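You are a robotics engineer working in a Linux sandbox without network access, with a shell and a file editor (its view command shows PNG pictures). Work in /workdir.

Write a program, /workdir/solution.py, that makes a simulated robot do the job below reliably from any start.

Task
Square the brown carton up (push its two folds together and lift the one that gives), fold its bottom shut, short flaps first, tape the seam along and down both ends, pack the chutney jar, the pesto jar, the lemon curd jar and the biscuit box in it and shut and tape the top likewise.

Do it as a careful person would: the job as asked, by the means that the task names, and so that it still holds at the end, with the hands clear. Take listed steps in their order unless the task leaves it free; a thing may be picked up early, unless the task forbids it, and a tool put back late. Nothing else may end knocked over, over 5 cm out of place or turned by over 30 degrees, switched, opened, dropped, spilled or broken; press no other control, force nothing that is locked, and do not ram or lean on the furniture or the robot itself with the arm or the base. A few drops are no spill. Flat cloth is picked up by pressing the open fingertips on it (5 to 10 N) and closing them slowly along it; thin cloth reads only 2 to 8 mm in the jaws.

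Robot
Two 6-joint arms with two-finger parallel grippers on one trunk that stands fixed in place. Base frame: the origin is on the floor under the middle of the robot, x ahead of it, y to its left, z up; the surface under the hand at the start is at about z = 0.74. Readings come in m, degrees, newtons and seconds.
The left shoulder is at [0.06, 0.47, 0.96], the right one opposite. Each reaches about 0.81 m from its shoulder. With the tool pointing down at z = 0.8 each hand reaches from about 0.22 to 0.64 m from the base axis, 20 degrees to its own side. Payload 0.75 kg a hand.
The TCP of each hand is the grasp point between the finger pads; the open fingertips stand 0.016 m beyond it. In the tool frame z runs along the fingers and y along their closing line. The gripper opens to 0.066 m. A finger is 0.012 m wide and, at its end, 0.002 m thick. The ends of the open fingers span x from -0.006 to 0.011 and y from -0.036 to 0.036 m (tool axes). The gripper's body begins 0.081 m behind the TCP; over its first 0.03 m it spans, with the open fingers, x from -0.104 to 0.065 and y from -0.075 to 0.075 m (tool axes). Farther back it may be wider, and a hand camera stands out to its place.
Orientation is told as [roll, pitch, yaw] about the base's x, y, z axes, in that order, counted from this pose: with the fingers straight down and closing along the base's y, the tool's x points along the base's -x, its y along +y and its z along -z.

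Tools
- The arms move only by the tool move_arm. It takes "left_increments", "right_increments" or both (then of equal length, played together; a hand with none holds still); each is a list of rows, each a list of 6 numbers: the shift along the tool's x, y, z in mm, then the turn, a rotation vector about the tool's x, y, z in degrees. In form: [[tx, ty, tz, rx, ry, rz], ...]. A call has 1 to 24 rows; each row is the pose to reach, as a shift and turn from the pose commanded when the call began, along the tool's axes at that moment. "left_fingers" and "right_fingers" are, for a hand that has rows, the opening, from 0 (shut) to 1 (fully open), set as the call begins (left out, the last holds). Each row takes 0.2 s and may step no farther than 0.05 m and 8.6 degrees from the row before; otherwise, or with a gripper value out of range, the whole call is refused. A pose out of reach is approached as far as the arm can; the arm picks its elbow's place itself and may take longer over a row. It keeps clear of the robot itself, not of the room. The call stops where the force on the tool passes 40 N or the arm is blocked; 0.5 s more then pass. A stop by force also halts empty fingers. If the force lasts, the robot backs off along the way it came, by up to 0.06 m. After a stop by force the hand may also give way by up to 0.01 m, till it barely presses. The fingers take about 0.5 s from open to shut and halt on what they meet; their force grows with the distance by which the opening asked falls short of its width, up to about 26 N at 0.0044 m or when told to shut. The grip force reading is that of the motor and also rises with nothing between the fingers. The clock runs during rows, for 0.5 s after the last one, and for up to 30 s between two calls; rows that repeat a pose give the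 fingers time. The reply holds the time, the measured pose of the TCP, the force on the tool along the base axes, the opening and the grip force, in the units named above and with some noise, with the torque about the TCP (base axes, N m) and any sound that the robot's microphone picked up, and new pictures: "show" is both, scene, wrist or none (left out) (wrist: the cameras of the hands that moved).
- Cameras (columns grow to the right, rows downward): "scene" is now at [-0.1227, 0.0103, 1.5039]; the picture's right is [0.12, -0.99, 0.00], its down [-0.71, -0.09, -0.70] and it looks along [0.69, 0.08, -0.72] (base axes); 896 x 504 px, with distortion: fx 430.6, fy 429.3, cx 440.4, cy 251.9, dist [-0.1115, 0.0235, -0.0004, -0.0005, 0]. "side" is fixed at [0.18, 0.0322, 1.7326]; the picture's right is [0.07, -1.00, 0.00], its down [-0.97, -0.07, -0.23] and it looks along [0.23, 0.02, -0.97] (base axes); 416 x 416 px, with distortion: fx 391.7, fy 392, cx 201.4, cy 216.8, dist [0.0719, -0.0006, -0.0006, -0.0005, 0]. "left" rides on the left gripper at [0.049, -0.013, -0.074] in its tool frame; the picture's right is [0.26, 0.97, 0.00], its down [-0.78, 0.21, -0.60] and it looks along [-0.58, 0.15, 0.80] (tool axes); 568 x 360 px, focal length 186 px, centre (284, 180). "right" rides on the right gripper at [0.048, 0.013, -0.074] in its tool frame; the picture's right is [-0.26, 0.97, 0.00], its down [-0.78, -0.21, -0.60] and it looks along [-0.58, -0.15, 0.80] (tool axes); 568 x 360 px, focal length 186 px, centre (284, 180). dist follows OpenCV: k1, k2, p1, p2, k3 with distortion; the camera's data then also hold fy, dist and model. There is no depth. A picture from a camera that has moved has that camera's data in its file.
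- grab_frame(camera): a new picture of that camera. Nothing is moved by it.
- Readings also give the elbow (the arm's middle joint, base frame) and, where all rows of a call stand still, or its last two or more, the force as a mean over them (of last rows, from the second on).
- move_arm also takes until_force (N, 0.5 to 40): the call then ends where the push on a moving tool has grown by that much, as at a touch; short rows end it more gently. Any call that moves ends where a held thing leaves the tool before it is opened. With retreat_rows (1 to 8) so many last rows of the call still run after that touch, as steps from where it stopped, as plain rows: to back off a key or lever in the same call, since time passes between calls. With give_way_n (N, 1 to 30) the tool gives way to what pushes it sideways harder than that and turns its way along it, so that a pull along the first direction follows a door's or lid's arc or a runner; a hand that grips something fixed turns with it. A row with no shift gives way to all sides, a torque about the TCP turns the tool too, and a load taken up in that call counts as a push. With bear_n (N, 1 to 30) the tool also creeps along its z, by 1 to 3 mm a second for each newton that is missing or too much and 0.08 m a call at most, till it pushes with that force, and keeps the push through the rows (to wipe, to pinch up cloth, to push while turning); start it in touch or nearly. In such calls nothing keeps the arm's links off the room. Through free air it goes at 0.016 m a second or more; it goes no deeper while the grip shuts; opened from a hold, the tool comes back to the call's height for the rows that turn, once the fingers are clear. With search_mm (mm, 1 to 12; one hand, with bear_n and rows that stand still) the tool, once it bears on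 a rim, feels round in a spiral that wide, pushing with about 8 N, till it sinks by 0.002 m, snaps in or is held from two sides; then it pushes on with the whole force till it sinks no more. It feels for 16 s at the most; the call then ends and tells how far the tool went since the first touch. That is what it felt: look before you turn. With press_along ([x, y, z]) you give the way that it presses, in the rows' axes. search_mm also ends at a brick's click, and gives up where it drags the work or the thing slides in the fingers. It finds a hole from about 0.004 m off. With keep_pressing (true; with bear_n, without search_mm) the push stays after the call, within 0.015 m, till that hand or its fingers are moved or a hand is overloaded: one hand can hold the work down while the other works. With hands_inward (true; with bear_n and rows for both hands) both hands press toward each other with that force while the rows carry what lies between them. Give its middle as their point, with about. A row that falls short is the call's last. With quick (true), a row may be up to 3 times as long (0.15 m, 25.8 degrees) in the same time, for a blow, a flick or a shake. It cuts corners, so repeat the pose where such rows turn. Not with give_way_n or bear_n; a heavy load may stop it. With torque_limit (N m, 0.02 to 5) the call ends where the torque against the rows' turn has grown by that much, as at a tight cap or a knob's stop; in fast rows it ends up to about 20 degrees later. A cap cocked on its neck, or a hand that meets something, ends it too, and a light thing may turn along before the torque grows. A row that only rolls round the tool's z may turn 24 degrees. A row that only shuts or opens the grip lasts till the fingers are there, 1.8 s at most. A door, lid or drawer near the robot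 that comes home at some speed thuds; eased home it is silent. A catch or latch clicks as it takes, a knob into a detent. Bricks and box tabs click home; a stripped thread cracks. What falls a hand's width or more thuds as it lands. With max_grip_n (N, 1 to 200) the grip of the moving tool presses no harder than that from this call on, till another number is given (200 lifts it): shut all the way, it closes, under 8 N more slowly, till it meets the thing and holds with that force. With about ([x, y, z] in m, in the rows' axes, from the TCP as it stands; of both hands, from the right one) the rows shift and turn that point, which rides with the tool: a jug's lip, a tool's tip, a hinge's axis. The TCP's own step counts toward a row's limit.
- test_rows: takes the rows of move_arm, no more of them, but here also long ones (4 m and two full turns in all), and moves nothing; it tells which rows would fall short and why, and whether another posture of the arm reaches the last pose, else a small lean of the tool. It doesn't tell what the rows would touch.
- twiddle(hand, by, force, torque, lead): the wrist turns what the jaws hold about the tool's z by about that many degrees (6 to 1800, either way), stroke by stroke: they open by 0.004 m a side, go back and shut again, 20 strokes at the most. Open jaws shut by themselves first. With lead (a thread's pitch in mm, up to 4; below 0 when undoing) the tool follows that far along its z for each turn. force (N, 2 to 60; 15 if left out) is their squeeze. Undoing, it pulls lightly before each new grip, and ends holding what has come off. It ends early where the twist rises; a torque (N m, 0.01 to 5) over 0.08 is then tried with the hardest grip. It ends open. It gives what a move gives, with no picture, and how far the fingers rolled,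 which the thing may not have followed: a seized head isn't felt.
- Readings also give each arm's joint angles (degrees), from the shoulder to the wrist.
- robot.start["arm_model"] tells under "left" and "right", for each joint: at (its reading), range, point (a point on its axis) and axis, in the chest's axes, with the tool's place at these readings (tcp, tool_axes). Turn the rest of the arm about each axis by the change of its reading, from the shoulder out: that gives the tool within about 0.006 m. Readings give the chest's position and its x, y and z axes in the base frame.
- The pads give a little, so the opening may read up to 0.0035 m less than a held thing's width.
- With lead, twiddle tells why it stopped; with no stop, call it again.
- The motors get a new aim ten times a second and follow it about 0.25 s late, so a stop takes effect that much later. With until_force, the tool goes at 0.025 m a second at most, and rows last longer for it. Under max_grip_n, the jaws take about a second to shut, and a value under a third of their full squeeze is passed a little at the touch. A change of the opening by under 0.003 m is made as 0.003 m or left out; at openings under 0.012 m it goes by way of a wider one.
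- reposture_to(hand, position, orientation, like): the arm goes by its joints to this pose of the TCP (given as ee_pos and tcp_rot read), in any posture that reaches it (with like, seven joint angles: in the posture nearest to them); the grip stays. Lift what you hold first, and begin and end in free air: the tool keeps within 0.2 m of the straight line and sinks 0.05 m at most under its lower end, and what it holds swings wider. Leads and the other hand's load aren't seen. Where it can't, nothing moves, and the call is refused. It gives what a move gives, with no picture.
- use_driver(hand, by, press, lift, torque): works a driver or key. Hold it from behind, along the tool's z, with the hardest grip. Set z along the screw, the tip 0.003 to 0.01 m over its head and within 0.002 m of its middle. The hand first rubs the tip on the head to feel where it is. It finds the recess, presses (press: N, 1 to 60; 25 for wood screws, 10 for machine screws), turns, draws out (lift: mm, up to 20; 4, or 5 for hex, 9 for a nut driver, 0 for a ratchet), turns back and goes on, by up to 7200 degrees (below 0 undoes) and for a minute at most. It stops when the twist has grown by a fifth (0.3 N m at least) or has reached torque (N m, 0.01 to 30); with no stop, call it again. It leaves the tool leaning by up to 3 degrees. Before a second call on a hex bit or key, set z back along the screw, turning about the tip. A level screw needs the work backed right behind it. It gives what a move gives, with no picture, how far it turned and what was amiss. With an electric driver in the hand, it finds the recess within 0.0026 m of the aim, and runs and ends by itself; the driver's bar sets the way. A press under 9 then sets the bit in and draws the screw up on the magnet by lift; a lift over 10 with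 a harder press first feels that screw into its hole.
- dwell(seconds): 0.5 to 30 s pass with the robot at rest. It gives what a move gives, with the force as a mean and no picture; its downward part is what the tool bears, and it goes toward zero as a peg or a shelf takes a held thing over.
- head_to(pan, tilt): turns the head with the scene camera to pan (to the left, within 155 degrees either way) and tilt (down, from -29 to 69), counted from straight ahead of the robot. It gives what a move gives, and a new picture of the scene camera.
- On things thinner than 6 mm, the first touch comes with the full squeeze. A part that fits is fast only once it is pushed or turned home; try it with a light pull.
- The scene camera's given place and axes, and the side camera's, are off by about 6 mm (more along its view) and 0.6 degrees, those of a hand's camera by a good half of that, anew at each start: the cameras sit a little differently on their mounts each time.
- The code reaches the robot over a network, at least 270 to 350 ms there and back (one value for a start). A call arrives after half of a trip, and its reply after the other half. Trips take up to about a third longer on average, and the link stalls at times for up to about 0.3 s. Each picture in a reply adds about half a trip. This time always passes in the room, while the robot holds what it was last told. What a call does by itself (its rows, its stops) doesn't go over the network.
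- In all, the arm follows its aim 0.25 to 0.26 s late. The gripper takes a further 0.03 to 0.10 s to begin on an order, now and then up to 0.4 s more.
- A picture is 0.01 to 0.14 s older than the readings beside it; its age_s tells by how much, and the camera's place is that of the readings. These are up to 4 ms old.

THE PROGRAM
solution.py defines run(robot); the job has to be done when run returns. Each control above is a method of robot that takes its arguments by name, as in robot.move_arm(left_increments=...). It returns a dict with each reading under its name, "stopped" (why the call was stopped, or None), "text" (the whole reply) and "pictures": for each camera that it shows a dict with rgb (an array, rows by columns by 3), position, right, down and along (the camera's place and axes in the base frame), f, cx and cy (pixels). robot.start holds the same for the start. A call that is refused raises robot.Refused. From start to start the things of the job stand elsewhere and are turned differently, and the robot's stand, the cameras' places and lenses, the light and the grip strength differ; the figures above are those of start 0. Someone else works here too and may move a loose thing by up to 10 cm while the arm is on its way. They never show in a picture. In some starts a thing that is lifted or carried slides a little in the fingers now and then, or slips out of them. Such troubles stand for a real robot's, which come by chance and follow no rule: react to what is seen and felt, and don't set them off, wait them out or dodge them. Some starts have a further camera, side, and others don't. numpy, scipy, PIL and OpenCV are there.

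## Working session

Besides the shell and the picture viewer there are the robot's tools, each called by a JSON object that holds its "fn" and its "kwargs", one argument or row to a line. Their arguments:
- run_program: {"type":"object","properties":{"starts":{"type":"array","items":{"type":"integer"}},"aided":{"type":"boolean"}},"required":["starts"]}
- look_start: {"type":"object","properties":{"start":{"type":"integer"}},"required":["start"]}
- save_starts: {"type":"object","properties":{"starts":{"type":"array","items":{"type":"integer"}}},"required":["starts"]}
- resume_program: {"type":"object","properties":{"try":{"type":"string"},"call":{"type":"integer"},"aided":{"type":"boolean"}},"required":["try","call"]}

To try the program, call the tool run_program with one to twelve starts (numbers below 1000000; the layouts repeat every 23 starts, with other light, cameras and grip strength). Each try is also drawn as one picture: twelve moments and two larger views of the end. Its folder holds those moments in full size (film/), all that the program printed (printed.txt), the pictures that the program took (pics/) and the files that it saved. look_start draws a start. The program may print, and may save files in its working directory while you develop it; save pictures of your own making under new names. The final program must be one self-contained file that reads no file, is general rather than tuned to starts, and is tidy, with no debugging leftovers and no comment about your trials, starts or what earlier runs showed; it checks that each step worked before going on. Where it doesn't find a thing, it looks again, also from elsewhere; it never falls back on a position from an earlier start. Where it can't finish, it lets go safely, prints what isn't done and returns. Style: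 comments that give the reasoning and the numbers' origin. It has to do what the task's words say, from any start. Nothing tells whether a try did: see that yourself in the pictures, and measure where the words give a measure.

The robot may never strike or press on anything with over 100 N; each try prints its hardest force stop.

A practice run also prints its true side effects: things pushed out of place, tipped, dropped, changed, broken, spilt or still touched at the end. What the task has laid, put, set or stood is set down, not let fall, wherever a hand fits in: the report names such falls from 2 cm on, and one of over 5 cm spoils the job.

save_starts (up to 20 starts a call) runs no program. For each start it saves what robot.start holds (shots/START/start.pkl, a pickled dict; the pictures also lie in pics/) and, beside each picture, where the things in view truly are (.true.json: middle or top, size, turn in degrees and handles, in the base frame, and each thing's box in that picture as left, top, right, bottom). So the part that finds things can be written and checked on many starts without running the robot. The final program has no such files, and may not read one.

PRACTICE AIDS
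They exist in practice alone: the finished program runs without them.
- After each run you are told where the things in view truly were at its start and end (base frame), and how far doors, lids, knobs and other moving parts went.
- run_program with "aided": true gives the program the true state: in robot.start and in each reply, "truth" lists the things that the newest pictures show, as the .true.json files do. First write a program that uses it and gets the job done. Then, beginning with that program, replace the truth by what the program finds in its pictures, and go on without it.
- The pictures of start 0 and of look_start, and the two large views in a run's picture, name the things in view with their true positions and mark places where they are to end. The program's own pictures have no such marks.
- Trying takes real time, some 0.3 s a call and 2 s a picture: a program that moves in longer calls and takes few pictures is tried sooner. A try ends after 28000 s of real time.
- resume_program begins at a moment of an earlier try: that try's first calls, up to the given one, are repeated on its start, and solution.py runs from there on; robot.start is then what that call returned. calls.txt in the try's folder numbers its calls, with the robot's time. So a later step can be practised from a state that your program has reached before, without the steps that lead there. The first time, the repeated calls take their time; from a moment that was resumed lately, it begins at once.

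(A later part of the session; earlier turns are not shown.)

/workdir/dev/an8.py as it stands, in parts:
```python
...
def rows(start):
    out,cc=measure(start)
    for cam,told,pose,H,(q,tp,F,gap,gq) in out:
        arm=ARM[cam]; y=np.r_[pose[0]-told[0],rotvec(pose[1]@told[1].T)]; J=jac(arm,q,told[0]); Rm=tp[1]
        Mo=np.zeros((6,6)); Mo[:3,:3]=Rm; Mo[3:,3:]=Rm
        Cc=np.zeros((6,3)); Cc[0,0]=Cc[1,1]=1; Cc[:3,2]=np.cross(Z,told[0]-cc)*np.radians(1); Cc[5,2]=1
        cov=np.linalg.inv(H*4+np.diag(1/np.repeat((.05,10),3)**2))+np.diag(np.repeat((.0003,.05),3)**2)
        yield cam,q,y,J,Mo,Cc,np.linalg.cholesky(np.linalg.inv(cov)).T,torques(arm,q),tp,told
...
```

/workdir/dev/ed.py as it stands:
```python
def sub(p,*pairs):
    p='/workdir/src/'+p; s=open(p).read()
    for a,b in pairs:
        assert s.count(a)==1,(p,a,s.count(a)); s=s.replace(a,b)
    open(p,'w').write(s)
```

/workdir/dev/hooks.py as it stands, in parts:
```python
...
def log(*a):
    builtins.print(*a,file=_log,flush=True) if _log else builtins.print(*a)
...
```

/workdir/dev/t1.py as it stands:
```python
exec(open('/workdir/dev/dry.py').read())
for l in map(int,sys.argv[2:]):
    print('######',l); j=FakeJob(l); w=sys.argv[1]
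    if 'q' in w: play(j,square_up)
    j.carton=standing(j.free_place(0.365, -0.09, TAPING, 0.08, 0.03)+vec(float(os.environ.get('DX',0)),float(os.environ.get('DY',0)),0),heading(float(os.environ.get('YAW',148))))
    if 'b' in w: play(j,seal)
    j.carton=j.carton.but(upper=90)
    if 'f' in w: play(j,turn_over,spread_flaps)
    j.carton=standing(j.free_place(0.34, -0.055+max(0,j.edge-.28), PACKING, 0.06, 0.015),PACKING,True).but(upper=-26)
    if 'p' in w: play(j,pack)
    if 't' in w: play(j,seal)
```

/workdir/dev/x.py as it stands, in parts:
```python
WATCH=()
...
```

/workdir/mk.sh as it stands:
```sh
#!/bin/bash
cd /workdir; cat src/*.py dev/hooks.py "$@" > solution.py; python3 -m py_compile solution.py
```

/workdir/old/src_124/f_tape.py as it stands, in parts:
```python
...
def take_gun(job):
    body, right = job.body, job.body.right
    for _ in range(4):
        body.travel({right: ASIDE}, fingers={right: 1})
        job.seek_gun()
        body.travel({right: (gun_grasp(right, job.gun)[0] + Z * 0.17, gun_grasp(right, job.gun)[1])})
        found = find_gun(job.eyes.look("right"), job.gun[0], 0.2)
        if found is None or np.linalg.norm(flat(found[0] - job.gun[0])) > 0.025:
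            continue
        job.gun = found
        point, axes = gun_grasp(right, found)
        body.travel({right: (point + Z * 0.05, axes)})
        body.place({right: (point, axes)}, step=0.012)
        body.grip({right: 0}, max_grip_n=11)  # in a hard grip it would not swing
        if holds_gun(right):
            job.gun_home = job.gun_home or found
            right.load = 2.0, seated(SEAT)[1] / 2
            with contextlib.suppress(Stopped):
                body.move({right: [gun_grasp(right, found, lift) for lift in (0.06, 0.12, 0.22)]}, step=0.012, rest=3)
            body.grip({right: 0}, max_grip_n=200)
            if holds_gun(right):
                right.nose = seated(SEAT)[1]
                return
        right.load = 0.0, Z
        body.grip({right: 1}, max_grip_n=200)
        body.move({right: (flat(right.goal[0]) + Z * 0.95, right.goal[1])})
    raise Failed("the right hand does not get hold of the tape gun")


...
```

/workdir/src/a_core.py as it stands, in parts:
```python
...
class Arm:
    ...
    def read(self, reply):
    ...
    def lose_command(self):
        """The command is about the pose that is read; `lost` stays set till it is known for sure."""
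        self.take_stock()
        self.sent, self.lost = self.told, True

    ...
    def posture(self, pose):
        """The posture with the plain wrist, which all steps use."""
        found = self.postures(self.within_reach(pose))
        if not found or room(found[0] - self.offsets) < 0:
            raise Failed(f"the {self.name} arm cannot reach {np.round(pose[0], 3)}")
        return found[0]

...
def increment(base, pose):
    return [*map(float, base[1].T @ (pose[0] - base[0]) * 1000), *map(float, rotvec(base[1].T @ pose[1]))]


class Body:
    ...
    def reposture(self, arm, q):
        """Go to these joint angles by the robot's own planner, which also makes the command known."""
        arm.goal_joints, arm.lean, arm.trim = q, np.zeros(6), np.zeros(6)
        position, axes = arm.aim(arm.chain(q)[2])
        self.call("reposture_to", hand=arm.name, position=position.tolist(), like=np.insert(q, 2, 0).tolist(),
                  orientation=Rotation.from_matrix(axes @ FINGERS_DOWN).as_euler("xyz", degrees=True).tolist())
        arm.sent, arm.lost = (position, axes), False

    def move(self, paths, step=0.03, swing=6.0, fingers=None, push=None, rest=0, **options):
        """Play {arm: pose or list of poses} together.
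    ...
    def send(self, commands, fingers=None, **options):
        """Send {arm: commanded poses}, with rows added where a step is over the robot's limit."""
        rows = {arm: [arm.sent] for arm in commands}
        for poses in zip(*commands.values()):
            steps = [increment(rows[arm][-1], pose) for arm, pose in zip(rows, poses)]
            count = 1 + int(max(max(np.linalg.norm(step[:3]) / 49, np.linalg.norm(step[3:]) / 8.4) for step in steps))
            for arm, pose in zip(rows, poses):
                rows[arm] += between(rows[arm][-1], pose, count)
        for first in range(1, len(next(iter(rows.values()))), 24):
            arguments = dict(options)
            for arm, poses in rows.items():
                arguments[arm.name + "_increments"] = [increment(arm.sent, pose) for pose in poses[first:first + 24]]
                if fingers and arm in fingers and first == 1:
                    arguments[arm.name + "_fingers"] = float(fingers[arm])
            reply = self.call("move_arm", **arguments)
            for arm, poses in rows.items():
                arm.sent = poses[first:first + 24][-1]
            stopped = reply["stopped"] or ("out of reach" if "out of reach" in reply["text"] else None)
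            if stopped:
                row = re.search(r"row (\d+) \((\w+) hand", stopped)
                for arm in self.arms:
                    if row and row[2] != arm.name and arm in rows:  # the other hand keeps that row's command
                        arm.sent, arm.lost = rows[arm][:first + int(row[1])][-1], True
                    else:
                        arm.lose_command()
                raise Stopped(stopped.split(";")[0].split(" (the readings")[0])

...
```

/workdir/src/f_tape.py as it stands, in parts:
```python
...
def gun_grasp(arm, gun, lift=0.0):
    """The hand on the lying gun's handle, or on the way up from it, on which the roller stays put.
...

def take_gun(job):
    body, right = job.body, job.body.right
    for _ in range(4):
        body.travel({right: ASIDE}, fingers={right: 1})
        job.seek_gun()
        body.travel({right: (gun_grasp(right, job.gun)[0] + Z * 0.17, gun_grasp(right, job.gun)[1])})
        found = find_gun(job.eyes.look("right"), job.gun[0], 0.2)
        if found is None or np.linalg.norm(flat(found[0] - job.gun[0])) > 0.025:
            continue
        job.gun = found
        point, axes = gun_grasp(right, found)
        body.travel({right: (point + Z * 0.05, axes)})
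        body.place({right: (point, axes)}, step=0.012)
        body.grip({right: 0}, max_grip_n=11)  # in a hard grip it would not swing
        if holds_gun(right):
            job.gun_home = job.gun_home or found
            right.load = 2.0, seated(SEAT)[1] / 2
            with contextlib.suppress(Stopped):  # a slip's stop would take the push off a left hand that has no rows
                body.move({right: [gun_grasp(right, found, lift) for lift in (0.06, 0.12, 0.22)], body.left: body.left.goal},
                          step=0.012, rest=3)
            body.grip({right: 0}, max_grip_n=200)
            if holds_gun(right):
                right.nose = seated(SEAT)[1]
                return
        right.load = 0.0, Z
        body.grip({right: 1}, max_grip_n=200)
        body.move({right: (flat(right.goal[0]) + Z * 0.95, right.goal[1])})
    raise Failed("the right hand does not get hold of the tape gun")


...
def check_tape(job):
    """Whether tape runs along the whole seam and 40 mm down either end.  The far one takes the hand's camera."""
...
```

```bash
cd /workdir && grep -n -B3 -A8 "suppress(Stopped)\|except Stopped" src/d_square.py src/g_turn.py | cut -c1-170; cat dev/dry.py | head -70
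```

```text
src/d_square.py-219-            body.travel({right: PARKED})
src/d_square.py-220-            job.carton = lying(*flat_frame(job.carton))
src/d_square.py-221-            drag_flat(job, place, 0.014)
src/d_square.py:222:        with contextlib.suppress(Stopped):
src/d_square.py-223-            pop_open(job, attempt)
src/d_square.py-224-        across = flat_frame(job.carton)[1]
src/d_square.py-225-        body.move({right: [right.shifted(across * 0.015), right.shifted(across * 0.015 + Z * 0.1)],
src/d_square.py-226-                   left: [left.shifted(Z * 0.03 - across * 0.015), left.shifted(Z * 0.15 - across * 0.03)]},
src/d_square.py-227-                  push={right: 0 * Z})
src/d_square.py-228-        body.travel({left: PARKED})
src/d_square.py-229-    raise Failed("the carton does not pop open")
src/d_square.py-230-
"""dry.py LAYOUT step,step,... : play steps offline with perfect tracking and perfect guesses"""
import glob,os,sys
for f in sorted(glob.glob('/workdir/src/*.py')): exec(compile(open(f).read(),f,'exec'))
exec(open('/workdir/dev/hooks.py').read())
from scipy.spatial import cKDTree
np.set_printoptions(precision=3,suppress=True,linewidth=200)
def jp(q): return ' '.join('%4.0f'%x for x in q) if q is not None else 'none'
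def _box(x,y,z,d=.012):
    g=[np.linspace(a,b,int(abs(b-a)/d)+2) for a,b in(x,y,z)]; P=np.stack(np.meshgrid(*g,indexing='ij'),-1).reshape(-1,3)
    return P[np.any([np.isclose(P[:,i],e) for i,r in enumerate((x,y,z)) for e in r],0)]
def handpts(arm): return np.vstack([_box((-.023,.023),(-.075,.075),(-.111,-.081)),_box((-.104,-.04),(-.022,.022),(-.13,-.085)),_box((.037,.065),(.013*arm.sign-.013,.013*arm.sign+.013),(-.088,-.06)),_box((-.035,.035),(-.035,.035),(-.22,-.111))])
def fingerpts(g):
    P=[]
    for z in np.linspace(.016,-.081,12):
        t=(.016-z)/.075; w=.002+.03*min(t*1.2,1); x=.006+.014*min(t,1)
        P+=[(i,sg*(g/2+j),z) for sg in(1,-1) for i in(-x,0,x) for j in np.linspace(0,w,4)]
    return np.array(P)
def gunpts():
    P=[(e,n,z) for e in np.linspace(-.153,-.033,12) for n in(-.03,-.006) for z in(-.012,.012)]
    P+=[(.04+.051*np.cos(t),.0115+.051*np.sin(t),z) for t in np.linspace(0,6.28,24) for z in(-.025,0,.025)]
    return (np.array(P)-(.141,-.0505,0))@GUN_AXES.T+ROLLER
def boxd(P,B):
    m,ax,h=B; d=np.abs(np.einsum('bij,nbj->nbi',ax,P[:,None]-m))-h
    return (np.linalg.norm(np.maximum(d,0),axis=2)+np.minimum(d.max(2),0)).min()
def mom(R,q):
    e,w,(t,ax)=R.chain(q); u=unit(flat(w-R.shoulder)); x=lambda v:(v-R.shoulder)@u
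    return .79*x(e)*.7+.74*x(e+(w-e)*.63)+.9*x(w+ax[:,2]*.09)+R.load[0]/10*x(t+ax@R.load[1])
VERBOSE=False; SEATED=float(os.environ.get('SEAT',49))
class FakeBody(_Body):
    def __init__(s,job):
        s.job=job; s.left,s.right=s.arms=Arm('left'),Arm('right'); s.T={}; s.heard=type('H',(),dict(clear=lambda *a:0,count=lambda *a:9))(); s.n=0; s.time=0; s.tr={a:[] for a in s.arms}; s.open={a:.066 for a in s.arms}; s.HP={a:handpts(a) for a in s.arms}
        for a in s.arms:
            a.joints=a.told_joints=PARKED; a.told=a.pose=a.chain(a.joints)[2]; a.gap=.0035; a.force=np.zeros(3); a.lose_command()
            def aim(pose,a=a,f=Arm.aim):
                q0=a.goal_joints; r=f(a,pose); s.tr[a].append((a.goal_joints,np.abs(a.goal_joints-q0).max())); return r
            a.aim=aim
    def reposture(s,a,q): a.joints=a.told_joints=q; a.told=a.pose=a.chain(q)[2]; a.lose_command(); a.lost=False
    def send(s,rows,fingers=None,**o):
        for a,f in (fingers or {}).items(): s.open[a]=.066*f; a.gap=.022 if 'gun' in where() else getattr(s,'width',.0035) if f==0 else .066*f
        n=max(len(s.tr[a]) for a in s.arms); cl={a:{} for a in s.arms}; hh=9; s.time+=n*.2+1; s.n+=1; j=s.job; ob=j.obstacles() if where().split(':')[0] not in('take_thing','put_in','bring_nearer') else np.vstack([posts([],0,0)]+[t.posts() for t in sorted([t for t in j.things if t not in j.packed],key=lambda t:np.linalg.norm(t.top-s.left.shoulder))[1:]]); B=j.carton.boards()
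        for i in range(n):
            PP=[]
            for a in s.arms:
                p,R=a.chain(s.tr[a][min(i,len(s.tr[a])-1)][0] if s.tr[a] else a.goal_joints)[2]
                P=p+s.HP[a]@R.T; gun=a.nose[0]>.05
                if gun: P=np.vstack([P,p+gunpts()@R.T])
                PP.append(np.vstack([P,p+fingerpts(s.open[a])@R.T]))
                if s.tr[a]:
                    for k,v in dict(box=boxd(P[::2],B),plat=np.maximum(P[:,0]-.2,P[:,2]-.825).min(),obst=distance(P[::2],ob),table=P[:,2].min()-.74).items(): cl[a][k]=min(v,cl[a].get(k,9))
            hh=min(hh,cKDTree(PP[0]).query(PP[1])[0].min())
        for a in rows:
            a.pose=(a.goal[0]-a.push*.0007*(a.nose[0]>.05),a.goal[1]); a.joints=a.told_joints=a.goal_joints; a.sent=rows[a][-1]; t=s.tr[a]; s.tr[a]=[]
            if not t: continue
            w=min(room(q) for q,_ in t),min(abs(q[4]) for q,_ in t),max(d for _,d in t),min(np.hypot(*(a.chain(q)[1]-a.shoulder)[:2]) for q,_ in t)
            sp=max(np.linalg.norm(a.chain(q)[1]-a.shoulder) for q,_ in t); mo=max(mom(a,q) for q,_ in t); bad=mo>float(os.environ.get('MO',1.03)) or (sp>float(os.environ.get('SP',9))) or w[0]<6 or w[1]<20 or w[2]>17 or w[3]<.135 or hh<.012 or min(cl[a].values())<float(os.environ.get('BAD',.008))
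            if (bad or VERBOSE) and len(t)>1: print(where(),a.name[0],jp(a.joints),ii(a.tips,1000),'room %.0f q5 %.0f step %.0f rad %.2f'%w,'sp %.0f m%.2f'%(sp*1000,mo),'hh %.3f'%hh if hh<.03 else '',*['%s %.3f'%kv for kv in cl[a].items() if kv[1]<float(os.environ.get('CL',.02))])
    def call(s,*a,**k): return dict(text='',stopped=None)
    def feel(s,ways,reach,*a,**k): s.move({a:a.shifted(w*reach*.4) for a,w in ways.items()}); return list(ways)
class FakeJob(_Job):
    def __init__(s,layout):
        s.body=FakeBody(s); s.eyes=type('E',(),dict(look=lambda *a:None))(); globals()['find_gun']=lambda *a:s.gun
        s.edge,s.tray,s.gun,fl,s.sq=pickle.load(open('/workdir/v/layouts.pkl','rb'))[layout]; s.carton=lying(*fl); s.packed=[]; s.gun_home=s.carried=None; s.passes=0; s.aloft=()
        import json; T={}
        for f in glob.glob('/workdir/shots/%d/pics/*.true.json'%layout):
            d=json.load(open(f)); T.update({t['name']:t for t in d['things']})
        s.things=[Thing(flat(t['centre'])+Z*t['foot_top_z'][1],None if 'jar' in n else heading(t['yaw']+90)) for n,t in T.items() if 'jar' in n or 'biscuit' in n]
        globals()['things_in']=lambda job,v,around,half:[t for t in s.things if t not in s.packed and np.abs(t.top-around)[:2].max()<half]
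        globals()['taped']=lambda *a:True; globals()['find_seat']=lambda job,c:SEATED; globals()['check_hold']=globals()['check_shut']=lambda *a:None
    def locate(s,doubt,*hands,guess=None,**k): s.carton=guess or s.carton; return s.carton
    def survey(s): pass
```

```bash
cd /workdir && cat > /tmp/e.py <<'E'
exec(open('/workdir/dev/ed.py').read())
sub('a_core.py',
("""                    if row and row[2] != arm.name and arm in rows:  # the other hand keeps that row's command
                        arm.sent, arm.lost = rows[arm][:first + int(row[1])][-1], True
                    else:
                        arm.lose_command()
""","""                    spared = row and row[2] != arm.name and arm in rows  # the other hand keeps that row's command
                    if not spared or np.abs(increment(rows[arm][0], rows[arm][-1])).max() > 0.1:
                        arm.lose_command()
                    if spared:
                        arm.sent = rows[arm][:first + int(row[1])][-1]
"""))
E
python3 /tmp/e.py; sed -i "s/dict(clear=lambda \*a:0,count=lambda \*a:9)/dict(clear=lambda *a:0,count=lambda *a:9,__contains__=lambda *a:True)/" dev/dry.py
python3 dev/t1.py qbfpt 0 7 10 2>&1 | cut -c1-170 | grep -E "==|FAIL|Error|###|take_thing|bring"; cp -r src old/src_125
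cat > dev/u6.py <<'E'
_run=run
def run(robot):
    _run(robot,resume=('124_start122','take_gun',2,[take_gun,lay_tape,return_gun,lambda j:log('TAPED',check_tape(j))]))
LAST=3; WATCH=('take_gun',)
E
./mk.sh dev/x.py dev/u6.py
```

```text
###### 0
== square_up done t 135
== seal done t 434
== turn_over done t 481
== spread_flaps done t 538
take_thing:96 l   26   57   52  -10   39   18 (684 192 795) room 13 q5 39 step 2 rad 0.56 sp 568 m1.05 
bring_nearer:138 l   26   55   51  -10   41   18 (684 192 815) room 14 q5 40 step 1 rad 0.57 sp 569 m1.05 
bring_nearer:140 l   31   34   97  -29   19   42 (556 213 795) room 36 q5 19 step 1 rad 0.44 sp 446 m0.83 
== pack done t 735
== seal done t 1033
###### 7
== square_up done t 135
== seal done t 433
== turn_over done t 480
== spread_flaps done t 536
take_thing:96 l   31   55   52   -5   52   14 (619 154 795) room 15 q5 52 step 1 rad 0.56 sp 567 m1.03 
take_thing:88 l   37   55   58  -60   40   84 (676 162 831) room 15 q5 40 step 2 rad 0.55 sp 555 m1.04 
take_thing:96 l   35   64   49  -60   39   82 (698 165 786) room 6 q5 39 step 2 rad 0.56 sp 573 m1.07 
bring_nearer:138 l   35   62   50  -58   40   80 (698 165 806) room 6 q5 40 step 1 rad 0.57 sp 573 m1.07 
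bring_nearer:139 l   44   46   83  -76   40  109 (584 154 806) room 12 q5 39 step 8 rad 0.49 sp 558 m1.04 
take_thing:96 l   34   57   49  -10   64   46 (584 154 786) room 13 q5 64 step 1 rad 0.57 sp 573 m1.03 
== pack done t 735
== seal done t 1033
###### 10
FAILED the flat carton does not follow the hands square_up:389 open_tube:221 drag_flat:162
== seal done t 443
== turn_over done t 491
== spread_flaps done t 547
take_thing:88 l   44   56   57  -60   44   86 (636 101 831) room 14 q5 44 step 2 rad 0.55 sp 557 m1.04 
take_thing:96 l   42   65   48  -60   42   85 (658 103 786) room 5 q5 42 step 2 rad 0.56 sp 574 m1.07 
bring_nearer:138 l   42   62   49  -58   43   83 (658 103 806) room 6 q5 43 step 1 rad 0.57 sp 574 m1.07 
bring_nearer:139 l   51   49   76  -71   44  106 (555 90 806) room 11 q5 43 step 6 rad 0.51 sp 562 m1.05  box 0.005
bring_nearer:140 l   51   52   76  -73   44  108 (555 90 786) room 18 q5 44 step 1 rad 0.51 sp 513 m0.96  box 0.003
take_thing:88 l   44   48   49  -16   70   52 (540 88 875) room 22 q5 49 step 5 rad 0.50 sp 574 m1.00  box -0.001
take_thing:96 l   43   57   49  -17   61   54 (555 90 786) room 13 q5 61 step 1 rad 0.57 sp 573 m1.04 
== pack done t 745
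== seal done t 1042
```

```bash
cd /workdir && cp src/h_pack.py /tmp/h_new.py && cp old/src_124/h_pack.py src/h_pack.py && python3 dev/t1.py p 0 1 6 7 10 2>&1 | cut -c1-170 | grep -E "==|FAIL|Error|###|take_thing|bring|put_in"; cp /tmp/h_new.py src/h_pack.py; echo NEW;  python3 dev/t1.py p 1 6 2>&1 | cut -c1-170 | grep -E "==|FAIL|Error|###|take_thing|bring|put_in"
```

```text
###### 0
put_in:159 l   64   60   38   -6   89   45 (328 -23 805) room 10 q5 89 step 1 rad 0.58 sp 593 m1.03 
put_in:168 l   64   40   46   -6  100   45 (303 18 954) room 10 q5 89 step 2 rad 0.54 sp 593 m1.03 
put_in:157 l   60   55   33   -8   79    3 (395 -64 887) room 15 q5 79 step 1 rad 0.57 sp 595 m1.04 
put_in:159 l   60   60   37   -8   72    4 (395 -64 814) room 10 q5 72 step 1 rad 0.58 sp 594 m1.06 
put_in:168 l   65   25   74   -9   71   10 (306 14 954) room 11 q5 71 step 7 rad 0.48 sp 593 m1.06 
put_in:157 l   57   56   33   17   78  -59 (347 -94 884) room 14 q5 78 step 1 rad 0.57 sp 595 m1.05 
put_in:159 l   57   60   39   18   70  -63 (347 -94 811) room 10 q5 70 step 1 rad 0.58 sp 594 m1.06 
put_in:168 l   55   24   76   19   69  -65 (300 10 955) room 11 q5 69 step 7 rad 0.47 sp 593 m1.05 
take_thing:80 l   26   50   46   -6   57   14 (664 197 883) room 20 q5 57 step 3 rad 0.45 sp 578 m1.03 
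take_thing:80 l   26   55   45   -7   54   14 (673 195 844) room 15 q5 54 step 2 rad 0.57 sp 580 m1.05 
take_thing:88 l   26   62   39   -7   52   15 (684 192 795) room 8 q5 52 step 2 rad 0.58 sp 588 m1.08 
bring_nearer:130 l   35   22  112  -26   22   43 (467 226 815) room 9 q5 22 step 11 rad 0.38 sp 589 m1.08 
bring_nearer:131 l   35   25  113  -29   20   47 (467 226 795) room 45 q5 20 step 1 rad 0.38 sp 384 m0.70 
== pack done t 197
###### 1
put_in:157 l   60   55   33   -8   79    3 (395 -64 887) room 15 q5 79 step 1 rad 0.57 sp 595 m1.04 
put_in:159 l   60   60   37   -8   72    4 (395 -64 814) room 10 q5 72 step 1 rad 0.58 sp 594 m1.06 
put_in:168 l   65   25   74   -9   71   10 (306 14 954) room 11 q5 71 step 7 rad 0.48 sp 593 m1.06 
put_in:157 l   57   56   33   17   78  -59 (347 -94 884) room 14 q5 78 step 1 rad 0.57 sp 595 m1.05 
put_in:159 l   57   60   39   18   70  -63 (347 -94 811) room 10 q5 70 step 1 rad 0.58 sp 594 m1.06 
put_in:168 l   55   24   76   19   69  -65 (300 10 955) room 11 q5 69 step 7 rad 0.47 sp 593 m1.05 
take_thing:88 l   26   56   48   -3   61   12 (629 203 795) room 14 q5 61 step 1 rad 0.57 sp 575 m1.04 
put_in:150 l   26   42   55   -3   68   12 (602 216 895) room 15 q5 63 step 3 rad 0.54 sp 580 m1.04 
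take_thing:80 l   32   53   49  -39   57   68 (675 221 870) room 17 q5 57 step 4 rad 0.49 sp 573 m1.04 
take_thing:80 l   31   58   46  -39   55   69 (688 226 833) room 12 q5 55 step 3 rad 0.57 sp 578 m1.06 
take_thing:88 l   29   66   39  -39   53   69 (704 232 786) room 4 q5 53 step 2 rad 0.58 sp 588 m1.08 
bring_nearer:130 l   43   44   80  -52   49   97 (559 182 806) room 6 q5 48 step 9 rad 0.50 sp 588 m1.08 
put_in:159 l   64   60   38   -6   89   45 (328 -23 805) room 10 q5 89 step 1 rad 0.58 sp 593 m1.03 
put_in:168 l   64   40   46   -6  100   45 (303 18 954) room 10 q5 89 step 2 rad 0.54 sp 593 m1.03 
== pack done t 201
###### 6
put_in:157 l   57   54   34   -7   80   -0 (421 -38 887) room 16 q5 80 step 1 rad 0.57 sp 594 m1.04 
put_in:159 l   57   56   44   -7   68    1 (421 -38 814) room 14 q5 68 step 2 rad 0.58 sp 592 m1.04 
put_in:168 l   62   22   77   -8   69    6 (328 37 954) room 14 q5 68 step 6 rad 0.47 sp 588 m1.04 
put_in:157 l   54   54   36   18   79  -63 (373 -68 884) room 16 q5 79 step 1 rad 0.57 sp 595 m1.04 
put_in:159 l   54   57   44   19   68  -67 (373 -68 811) room 13 q5 68 step 2 rad 0.58 sp 590 m1.04 
put_in:168 l   51   23   78   20   70  -69 (322 34 955) room 13 q5 68 step 6 rad 0.47 sp 587 m1.04 
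take_thing:88 l   33   56   48   -3   61   12 (594 140 795) room 14 q5 61 step 1 rad 0.57 sp 574 m1.04 
put_in:150 l   33   42   55   -3   68   12 (568 156 895) room 15 q5 63 step 3 rad 0.54 sp 579 m1.03 
take_thing:80 l   35   51   49  -22   51   41 (647 137 872) room 19 q5 51 step 4 rad 0.50 sp 573 m1.04 
take_thing:80 l   34   57   46  -23   49   41 (659 136 834) room 13 q5 49 step 3 rad 0.57 sp 578 m1.06 
take_thing:88 l   34   65   38  -23   48   41 (674 135 786) room 5 q5 48 step 2 rad 0.58 sp 589 m1.09 
bring_nearer:130 l   42   38   88  -41   32   69 (539 146 806) room 7 q5 32 step 9 rad 0.48 sp 590 m1.09  box 0.019
take_thing:88 l   34   59   43    1   79   30 (539 146 786) room 11 q5 79 step 2 rad 0.58 sp 588 m1.03 
== pack done t 197
###### 7
put_in:157 l   58   54   34   -7   79    1 (411 -48 887) room 16 q5 79 step 1 rad 0.57 sp 593 m1.04 
put_in:159 l   58   58   41   -8   69    3 (411 -48 814) room 12 q5 69 step 1 rad 0.58 sp 592 m1.05 
put_in:168 l   63   23   76   -9   70    7 (319 28 954) room 13 q5 69 step 7 rad 0.47 sp 591 m1.04 
put_in:157 l   55   56   34   18   80  -62 (363 -78 884) room 14 q5 80 step 1 rad 0.57 sp 594 m1.04 
put_in:159 l   55   58   43   19   69  -65 (363 -78 811) room 12 q5 69 step 2 rad 0.58 sp 593 m1.05 
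put_in:168 l   53   23   77   19   69  -68 (314 25 955) room 12 q5 69 step 7 rad 0.47 sp 589 m1.04 
take_thing:80 l   31   53   37   -3   75   12 (608 158 884) room 17 q5 75 step 3 rad 0.50 sp 591 m1.03 
take_thing:80 l   31   56   39   -3   70   12 (613 156 845) room 14 q5 70 step 2 rad 0.58 sp 590 m1.05 
take_thing:88 l   30   61   38   -3   66   12 (619 154 795) room 9 q5 66 step 1 rad 0.58 sp 589 m1.06 
put_in:150 l   30   46   48   -3   71   12 (593 169 895) room 10 q5 68 step 4 rad 0.56 sp 593 m1.06 
take_thing:80 l   36   57   52  -47   44   70 (678 162 832) room 13 q5 44 step 2 rad 0.56 sp 568 m1.05 
take_thing:88 l   34   66   43  -46   43   69 (698 165 786) room 4 q5 43 step 2 rad 0.57 sp 583 m1.09 
bring_nearer:130 l   45   43   86  -66   40  103 (554 150 806) room 6 q5 39 step 8 rad 0.48 sp 582 m1.08 
take_thing:80 l   33   59   33    1   88   41 (554 150 836) room 11 q5 88 step 2 rad 0.58 sp 595 m1.04 
take_thing:88 l   33   63   35    1   83   41 (554 150 786) room 7 q5 83 step 1 rad 0.59 sp 594 m1.05 
put_in:150 l   33   48   45    1   88   41 (529 166 886) room 8 q5 84 step 3 rad 0.56 sp 593 m1.05 
== pack done t 199
###### 10
put_in:157 l   61   56   32   -8   72    4 (401 -88 887) room 14 q5 72 step 1 rad 0.57 sp 596 m1.06 
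put_in:159 l   61   63   32   -8   69    5 (401 -88 814) room 7 q5 69 step 1 rad 0.58 sp 596 m1.08  box 0.017
put_in:168 l   66   30   65   -9   74   10 (312 -10 954) room 8 q5 68 step 5 rad 0.50 sp 594 m1.07  box 0.016
put_in:156 l   58   51   34   18   75  -58 (350 -108 935) room 19 q5 74 step 6 rad 0.51 sp 594 m1.03 
put_in:157 l   58   57   33   18   72  -59 (353 -118 884) room 13 q5 72 step 1 rad 0.57 sp 595 m1.06 
put_in:159 l   58   62   35   18   66  -61 (353 -118 811) room 8 q5 66 step 1 rad 0.58 sp 595 m1.07  box 0.020
put_in:168 l   56   29   68   18   72  -63 (307 -13 955) room 8 q5 65 step 6 rad 0.50 sp 593 m1.07  box 0.018
take_thing:80 l   37   55   41   -3   69   12 (572 99 845) room 15 q5 69 step 2 rad 0.58 sp 586 m1.04 
take_thing:88 l   37   60   41   -3   65   12 (578 96 795) room 10 q5 65 step 1 rad 0.58 sp 586 m1.06 
put_in:150 l   37   45   50   -3   70   12 (554 114 895) room 11 q5 66 step 3 rad 0.55 sp 590 m1.06 
put_in:157 l   62   54   34   17   84  -50 (287 -93 887) room 16 q5 84 step 1 rad 0.57 sp 595 m1.03 
put_in:159 l   62   61   35   17   81  -52 (287 -93 814) room 9 q5 81 step 1 rad 0.58 sp 593 m1.05 
put_in:168 l   56   38   51   17   90  -56 (305 -11 955) room 9 q5 80 step 3 rad 0.53 sp 595 m1.05 
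take_thing:80 l   42   57   51  -48   47   73 (638 101 832) room 13 q5 47 step 3 rad 0.56 sp 569 m1.05 
take_thing:88 l   41   66   43  -47   46   72 (658 103 786) room 4 q5 46 step 2 rad 0.57 sp 583 m1.08 
bring_nearer:130 l   49   49   73  -59   44   94 (555 90 806) room 6 q5 43 step 7 rad 0.52 sp 582 m1.08  box 0.017
take_thing:80 l   42   55   35  -10   81   48 (544 89 875) room 15 q5 49 step 4 rad 0.52 sp 593 m1.04  box 0.006
take_thing:80 l   41   57   38  -10   75   48 (549 89 836) room 13 q5 75 step 3 rad 0.58 sp 591 m1.04 
take_thing:88 l   41   62   39  -11   70   49 (555 90 786) room 8 q5 70 step 1 rad 0.58 sp 588 m1.06 
put_in:150 l   41   46   49  -10   75   48 (532 108 886) room 9 q5 72 step 4 rad 0.56 sp 592 m1.06 
put_in:159 l   64   63   32   -6   87   45 (334 -47 805) room 7 q5 87 step 1 rad 0.58 sp 595 m1.05  box 0.019
put_in:168 l   65   47   34   -6  104   44 (310 -6 954) room 8 q5 86 step 3 rad 0.56 sp 594 m1.05  box 0.018
== pack done t 196
NEW
###### 1
put_in:166 l   60   55   33   -8   79    3 (395 -64 887) room 15 q5 79 step 1 rad 0.57 sp 595 m1.04 
put_in:168 l   60   60   37   -8   72    4 (395 -64 814) room 10 q5 72 step 1 rad 0.58 sp 594 m1.06 
put_in:177 l   65   25   74   -9   71   10 (306 14 954) room 11 q5 71 step 7 rad 0.48 sp 593 m1.06 
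put_in:166 l   57   56   33   17   78  -59 (347 -94 884) room 14 q5 78 step 1 rad 0.57 sp 595 m1.05 
put_in:168 l   57   60   39   18   70  -63 (347 -94 811) room 10 q5 70 step 1 rad 0.58 sp 594 m1.06 
put_in:177 l   55   24   76   19   69  -65 (300 10 955) room 11 q5 69 step 7 rad 0.47 sp 593 m1.05 
take_thing:88 l   33   56   56  -55   49   85 (684 224 831) room 14 q5 49 step 3 rad 0.56 sp 560 m1.03 
take_thing:96 l   31   64   49  -56   47   84 (704 232 786) room 6 q5 47 step 2 rad 0.56 sp 574 m1.06 
bring_nearer:138 l   31   62   49  -54   48   82 (704 232 806) room 7 q5 48 step 1 rad 0.57 sp 574 m1.06 
bring_nearer:139 l   45   45   83  -66   50  111 (559 182 806) room 12 q5 47 step 6 rad 0.49 sp 561 m1.04 
put_in:168 l   64   60   38   -6   89   45 (328 -23 805) room 10 q5 89 step 1 rad 0.58 sp 593 m1.03 
put_in:177 l   64   40   46   -6  100   45 (303 18 954) room 10 q5 89 step 2 rad 0.54 sp 593 m1.03 
== pack done t 202
###### 6
put_in:166 l   57   54   34   -7   80   -0 (421 -38 887) room 16 q5 80 step 1 rad 0.57 sp 594 m1.04 
put_in:168 l   57   56   44   -7   68    1 (421 -38 814) room 14 q5 68 step 2 rad 0.58 sp 592 m1.04 
put_in:177 l   62   22   77   -8   69    6 (328 37 954) room 14 q5 68 step 6 rad 0.47 sp 588 m1.04 
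put_in:166 l   54   54   36   18   79  -63 (373 -68 884) room 16 q5 79 step 1 rad 0.57 sp 595 m1.04 
put_in:168 l   54   57   44   19   68  -67 (373 -68 811) room 13 q5 68 step 2 rad 0.58 sp 590 m1.04 
put_in:177 l   51   23   78   20   70  -69 (322 34 955) room 13 q5 68 step 6 rad 0.47 sp 587 m1.04 
take_thing:88 l   35   53   56  -33   39   51 (657 136 833) room 17 q5 39 step 3 rad 0.55 sp 560 m1.04 
take_thing:96 l   35   61   49  -33   38   51 (674 135 786) room 9 q5 38 step 2 rad 0.56 sp 574 m1.07 
bring_nearer:138 l   35   59   49  -32   40   49 (674 135 806) room 9 q5 38 step 1 rad 0.57 sp 574 m1.07 
bring_nearer:139 l   43   38   92  -58   29   86 (539 146 806) room 15 q5 29 step 8 rad 0.46 sp 559 m1.04  box 0.019
== pack done t 198
```

{"fn": "resume_program", "kwargs": {
  "try": "124_start122",
  "call": 303,
  "aided": true
}}

```text
start 122: the program ran to its end; ended at 752 s after 127 calls; force stops 0; side effects: none; picture: runs/125_start122/film.png
truly, at the start (base frame, m): chutney jar middle [0.46, 0.131, 0.778], turned -90.0 degrees; brown carton inside top [0.426, -0.19, 0.818], turned -85.0 degrees; pesto jar middle [0.539, 0.142, 0.778], turned -81.0 degrees; lemon curd jar middle [0.619, 0.154, 0.778], turned -72.0 degrees; biscuit box middle [0.698, 0.165, 0.774], turned -82.0 degrees; brown carton left bottom flap middle [0.384, -0.169, 0.748], turned to 0.0 degrees (shut 90.0, open 0.0); brown carton front bottom flap middle [0.382, -0.194, 0.742], turned to 0.0 degrees (shut 90.0, open 0.0); brown carton left wall middle [0.468, -0.161, 0.748], turned to 2.0 degrees (shut 90.0, open 0.0); brown carton back bottom flap middle [0.394, -0.343, 0.751], turned to 0.0 degrees (shut 90.0, open 0.0); brown carton left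 top flap middle [0.553, -0.154, 0.748], turned to 0.0 degrees (shut 90.0, open 0.0); brown carton back wall middle [0.483, -0.336, 0.751], turned to 178.0 degrees (shut 90.0, open 0.0); brown carton front top flap middle [0.559, -0.179, 0.742], turned to 0.0 degrees (shut 90.0, open 0.0)
truly, at the end (base frame, m): chutney jar middle [0.46, 0.131, 0.778], turned -90.0 degrees; brown carton inside top [0.413, -0.119, 0.911], turned 150.0 degrees; pesto jar middle [0.539, 0.142, 0.778], turned -81.0 degrees; lemon curd jar middle [0.619, 0.154, 0.778], turned -72.0 degrees; biscuit box middle [0.698, 0.165, 0.774], turned -82.0 degrees; brown carton back bottom flap middle [0.388, -0.149, 0.92], turned to 86.0 degrees (shut 90.0, open 0.0); brown carton back wall middle [0.369, -0.182, 0.866], turned to 92.6 degrees (shut 90.0, open 0.0); brown carton right bottom flap middle [0.354, -0.087, 0.914], turned to 89.6 degrees (shut 90.0, open 0.0); brown carton left bottom flap middle [0.466, -0.148, 0.913], turned to 89.6 degrees (shut 90.0, open 0.0); brown carton front bottom flap middle [0.432, -0.086, 0.919], turned to 86.5 degrees (shut 90.0, open 0.0); brown carton right wall middle [0.322, -0.067, 0.866], turned to 87.4 degrees (shut 90.0, open 0.0); brown carton left wall middle [0.498, -0.169, 0.866], turned to 87.4 degrees (shut 90.0, open 0.0); brown carton back top flap middle [0.369, -0.182, 0.778], turned to 1.4 degrees (shut 90.0, open 0.0); brown carton left top flap middle [0.499, -0.169, 0.782], turned to -1.2 degrees (shut 90.0, open 0.0); brown carton front top flap middle [0.451, -0.053, 0.778], turned to 0.4 degrees (shut 90.0, open 0.0); red tape gun middle [0.491, -0.499, 0.769], turned -2.0 degrees
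truly, parts that move: brown carton left bottom flap turns from 90 (shut) to 0 (open) degrees: 0 at the start, -3.1 to 97.5 on the way, 89.6 at the end; brown carton front bottom flap turns from 90 (shut) to 0 (open) degrees: 0 at the start, -54.6 to 90.3 on the way, 86.5 at the end; brown carton left wall turns from 90 (shut) to 0 (open) degrees: 2 at the start, 2 to 135 on the way, 87.4 at the end; brown carton back bottom flap turns from 90 (shut) to 0 (open) degrees: 0 at the start, -12.7 to 90.3 on the way, 86 at the end; brown carton left top flap turns from 90 (shut) to 0 (open) degrees: 0 at the start, -1.4 to 0 on the way, -1.2 at the end; brown carton back wall turns from 90 (shut) to 0 (open) degrees: 178 at the start, 45 to 178 on the way, 92.6 at the end; brown carton front top flap turns from 90 (shut) to 0 (open) degrees: 0 at the start, -1.2 to 5.3 on the way, 0.4 at the end; brown carton back top flap turns from 90 (shut) to 0 (open) degrees: 0 at the start, -1 to 5.9 on the way, 1.4 at the end
ALL DONE
```

```bash
cd /workdir && ./L 125_start122 . | cut -c1-200 | head -40; W=220 ./TR 125_start122 315 345 | head -30
```

```text
---- 125_start122
== take_gun'' call 303 t 500
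STOPPED 326 stopped in row 9 (right hand): the held thing left the tool; the commanded pose is now the measured one take_gun:1727
#365 gun i 46 46 45 tool(1 -1 -3) seat 49.9 -10.5 gap 21.6
== lay_tape'' call 366 t 595
#367 lay_tape:1795 sh(92) T (389 -103 866) yaw 146 tilt 0 c87 u(89 90 80 82) | d(-1 -3 -2) r(0 0 0) c0 u(1 -1 10 2)
#371 seat 50.9 dz -7 14 113 113 tool(-5 6 -5) seat 49.7 -10.4
  [376] heard: rip
  [378] heard: rip
  [380] heard: rip
#384 seat 48.7 dz 8 hi 84 83 84 tool(-0 5 3) seat 49.4 -10.8
  [389] heard: rip
  [390] heard: rip
  [394] heard: rip
  [396] heard: rip, rip
  [397] heard: rip
  [398] heard: rip
  [399] heard: rip
  [412] heard: snap
== check_tape call 423 t 738
#424 check_tape:1885 sh(92) T (410 -118 866) yaw 150 tilt 0 c87 u(90 90 86 86) | d(-2 -1 -2) r(0 0 0) c-0 u(0 0 4 3)
  tape #425 (61 49 40 31 22 16 14 13 15 21)
  tape #425 (3 4)
TAPED False
** 428 ALL DONE
== end call 428 t 748
#429 run:2461 end T (410 -118 866) yaw 150 tilt 0 c87 u(90 90 86 86)
19:02

316 take_gun:1720 r(434 -514 800) lag(-1 -0 0) F(2 1 3) T (389 -103 866) yaw 146 c87 u(90 90 90 90)
318 take_gun:1721 r(433 -515 751) lag(-0 1 -0) F(2 -0 3) T (389 -103 866) yaw 146 c87 u(90 90 90 90)
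320 take_gun:1721 r(432 -512 749) lag(1 -2 1) F(-2 1 2) T (389 -103 866) yaw 146 c87 u(90 90 90 90)
322 take_gun:1722 r(432 -512 749) lag(1 -2 1) F(-2 1 -1) T (389 -103 866) yaw 146 c87 u(90 90 90 90)
324 take_gun:1722 r(433 -513 749) lag(-0 -1 1) F(-2 1 -1) g23.7 T (389 -103 866) yaw 146 c87 u(90 90 90 90)
326 take_gun:1727 l(332 -73 925) lag(4 6 -10) F(0 -2 5) r(458 -518 833) lag(15 -2 137) F(-1 -1 0) T (389 -103 866) yaw 146 c87 u(90 90 87 88)
328 take_gun:1729 r(461 -518 835) lag(-3 0 -2) F(0 0 -4) T (389 -103 866) yaw 146 c87 u(90 90 86 88)
330 take_gun:1729 r(461 -518 836) lag(-3 0 -3) F(-1 -0 -4) T (389 -103 866) yaw 146 c87 u(90 90 85 87)
332 take_gun:1734 r(462 -519 836) lag(-4 1 -3) F(6 -0 -2) T (389 -103 866) yaw 146 c87 u(90 90 85 86)
334 take_gun:1734 r(462 -519 836) lag(-4 1 -3) F(4 -0 -1) T (389 -103 866) yaw 146 c87 u(90 90 84 86)
336 take_gun:1735 r(461 -519 941) lag(-3 1 -7) F(0 0 -5) T (389 -103 866) yaw 146 c87 u(90 90 83 85)
338 take_gun:1712 r(391 -477 1049) lag(-19 7 17) F(1 -0 -4) T (389 -103 866) yaw 146 c87 u(90 90 82 84)
340 take_gun:1712 r(372 -471 1071) lag(0 0 -5) F(2 -1 -2) T (389 -103 866) yaw 146 c87 u(90 90 82 84)
344 take_gun:1714 r(432 -509 949) lag(9 -12 -29) F(0 0 3) T (389 -103 866) yaw 146 c87 u(90 90 81 83)
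```

```bash
cd /workdir && cp old/src_124/a_core.py src/a_core.py && cat > /tmp/e.py <<'E'
exec(open('/workdir/dev/ed.py').read())
sub('f_tape.py',
("""            with contextlib.suppress(Stopped):  # a slip's stop would take the push off a left hand that has no rows
                body.move({right: [gun_grasp(right, found, lift) for lift in (0.06, 0.12, 0.22)], body.left: body.left.goal},
                          step=0.012, rest=3)
""","""            try:
                body.move({right: [gun_grasp(right, found, lift) for lift in (0.06, 0.12, 0.22)]}, step=0.012, rest=3)
            except Stopped:  # the gun has slipped out, and the stop has taken the left hand's push off the seam
                body.reposture(left, left.posture((seam[0] + Z * 0.012, seam[1])))
                body.move({left: seam}, push={left: push}, step=0.004)
"""),
("""def take_gun(job):
    body, right = job.body, job.body.right
""","""def take_gun(job):
    body = job.body
    left, right = body.arms
    seam, push = left.goal, left.push
"""))
E
python3 /tmp/e.py; ./mk.sh dev/x.py dev/u6.py; sed -n '/^def lay_tape/,$p' dev/hooks.py | head -30; grep -n "def taped\|def find_seat" dev/hooks.py
```

```text
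123:def find_seat(job,seat):
129:def taped(view,start,along,across,length,f=taped):
```

{"fn": "resume_program", "kwargs": {
  "try": "124_start122",
  "call": 303,
  "aided": true
}}

```text
start 122: the program ran to its end; ended at 708 s after 96 calls; force stops 0; side effects: none; picture: runs/126_start122/film.png
truly, at the start (base frame, m): chutney jar middle [0.46, 0.131, 0.778], turned -90.0 degrees; brown carton inside top [0.426, -0.19, 0.818], turned -85.0 degrees; pesto jar middle [0.539, 0.142, 0.778], turned -81.0 degrees; lemon curd jar middle [0.619, 0.154, 0.778], turned -72.0 degrees; biscuit box middle [0.698, 0.165, 0.774], turned -82.0 degrees; brown carton left bottom flap middle [0.384, -0.169, 0.748], turned to 0.0 degrees (shut 90.0, open 0.0); brown carton front bottom flap middle [0.382, -0.194, 0.742], turned to 0.0 degrees (shut 90.0, open 0.0); brown carton left wall middle [0.468, -0.161, 0.748], turned to 2.0 degrees (shut 90.0, open 0.0); brown carton back bottom flap middle [0.394, -0.343, 0.751], turned to 0.0 degrees (shut 90.0, open 0.0); brown carton left top flap middle [0.553, -0.154, 0.748], turned to 0.0 degrees (shut 90.0, open 0.0); brown carton back wall middle [0.483, -0.336, 0.751], turned to 178.0 degrees (shut 90.0, open 0.0); brown carton front top flap middle [0.559, -0.179, 0.742], turned to 0.0 degrees (shut 90.0, open 0.0)
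truly, at the end (base frame, m): brown carton middle [0.434, -0.044, 0.866], turned 147.0 degrees; chutney jar middle [0.46, 0.131, 0.778], turned -90.0 degrees; brown carton inside top [0.392, -0.108, 0.911], turned 147.0 degrees; pesto jar middle [0.539, 0.142, 0.778], turned -81.0 degrees; lemon curd jar middle [0.619, 0.154, 0.778], turned -72.0 degrees; biscuit box middle [0.698, 0.165, 0.774], turned -82.0 degrees; brown carton back bottom flap middle [0.366, -0.137, 0.917], turned to 90.2 degrees (shut 90.0, open 0.0); brown carton back wall middle [0.345, -0.169, 0.866], turned to 92.6 degrees (shut 90.0, open 0.0); brown carton left bottom flap middle [0.444, -0.14, 0.913], turned to 90.0 degrees (shut 90.0, open 0.0); brown carton right bottom flap middle [0.335, -0.073, 0.913], turned to 90.0 degrees (shut 90.0, open 0.0); brown carton front bottom flap middle [0.413, -0.076, 0.917], turned to 90.3 degrees (shut 90.0, open 0.0); brown carton left wall middle [0.475, -0.162, 0.866], turned to 87.4 degrees (shut 90.0, open 0.0); brown carton right wall middle [0.304, -0.051, 0.866], turned to 87.4 degrees (shut 90.0, open 0.0); brown carton back top flap middle [0.345, -0.168, 0.778], turned to 1.1 degrees (shut 90.0, open 0.0); red tape gun middle [0.501, -0.498, 0.769], turned -2.0 degrees; yellow napkin middle [0.521, 0.449, 0.742], its own corners [[0.7, 0.273, 0.74], [0.701, 0.626, 0.74], [0.34, 0.623, 0.74], [0.34, 0.274, 0.74]], 100% lying open
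truly, parts that move: brown carton left bottom flap turns from 90 (shut) to 0 (open) degrees: 0 at the start, 0 to 90 on the way, 90 at the end; brown carton front bottom flap turns from 90 (shut) to 0 (open) degrees: 0 at the start, 0 to 90.3 on the way, 90.3 at the end; brown carton left wall turns from 90 (shut) to 0 (open) degrees: 2 at the start, 2 to 87.4 on the way, 87.4 at the end; brown carton back bottom flap turns from 90 (shut) to 0 (open) degrees: 0 at the start, 0 to 90.3 on the way, 90.2 at the end; brown carton left top flap turns from 90 (shut) to 0 (open) degrees: 0 at the start, -1.2 to 0 on the way, -1.2 at the end; brown carton back wall turns from 90 (shut) to 0 (open) degrees: 178 at the start, 92.6 to 178 on the way, 92.6 at the end; brown carton front top flap turns from 90 (shut) to 0 (open) degrees: 0 at the start, 0 to 0 on the way, 0 at the end; brown carton right bottom flap turns from 90 (shut) to 0 (open) degrees: 90 at the start, 90 to 90 on the way, 90 at the end
ALL DONE
```

```bash
cd /workdir && ./L 126_start122 . | cut -c1-200 | grep -v heard | head -40; W=220 ./TR 126_start122 324 345 | head -12
```

```text
---- 126_start122
== take_gun'' call 303 t 500
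#332 gun i 48 46 46 tool(3 -1 -9) seat 51.5 -10.4 gap 21.6
== lay_tape'' call 333 t 549
#334 lay_tape:1797 sh(94) T (388 -104 866) yaw 146 tilt 0 c87 u(90 90 90 90) | d(-1 -1 -2) r(0 0 0) c-0 u(0 -3 -0 1)
#338 seat 52.8 dz -13 4 113 113 tool(-3 3 -11) seat 50.6 -10.1
#351 seat 50.6 dz 8 i 85 85 84 tool(-1 4 -0) seat 50.8 -11.0
== check_tape call 392 t 694
#393 check_tape:1887 sh(91) T (389 -106 866) yaw 147 tilt 0 c87 u(90 90 90 90) | d(-2 -1 -3) r(0 0 0) c0 u(0 -0 -0 -1)
  tape #394 (47 38 29 18 14 16 14 13 18 28)
  tape #394 (70 66)
  tape #396 (27 24)
TAPED True
** 397 ALL DONE
== end call 397 t 704
#398 run:2463 end T (389 -106 866) yaw 147 tilt 0 c87 u(90 90 90 90)
19:11

324 take_gun:1722 r(433 -513 751) lag(-1 -1 -1) F(-1 -1 0) g23.7 T (388 -104 866) yaw 146 c87 u(90 90 90 90)
326 take_gun:1727 r(471 -521 968) lag(0 1 2) F(2 -1 -9) g21.9 T (388 -104 866) yaw 146 c87 u(90 90 90 90)
328 take_gun:1731 r(472 -521 969) lag(-1 1 1) F(4 -1 -3) g21.9 T (388 -104 866) yaw 146 c87 u(90 90 90 90)
330 take_gun:1731 r(472 -520 969) lag(-1 1 1) F(1 0 -5) g21.6 T (388 -104 866) yaw 146 c87 u(90 90 90 90)
335 swing_gun:1744 r(436 -239 1036) lag(-35 58 128) F(2 0 -8) g21.6
336 swing_gun:1744 r(429 -294 1049) lag(-3 0 5) F(2 1 -8) g21.6
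337 swing_gun:1745 r(431 -295 933) lag(1 0 3) F(-1 1 -4) g21.6
339 lay_tape:1820 r(501 -183 875) lag(0 -1 3) F(-10 -1 -5) g21.6
340 lay_tape:1821 r(495 -180 872) lag(-2 1 6) F(16 1 -4) g21.6
341 lay_tape:1821 r(493 -178 875) lag(0 -0 2) F(16 1 -4) g21.6
342 lay_tape:1824 r(492 -177 875) lag(0 1 3) F(17 1 -5) g21.6
```

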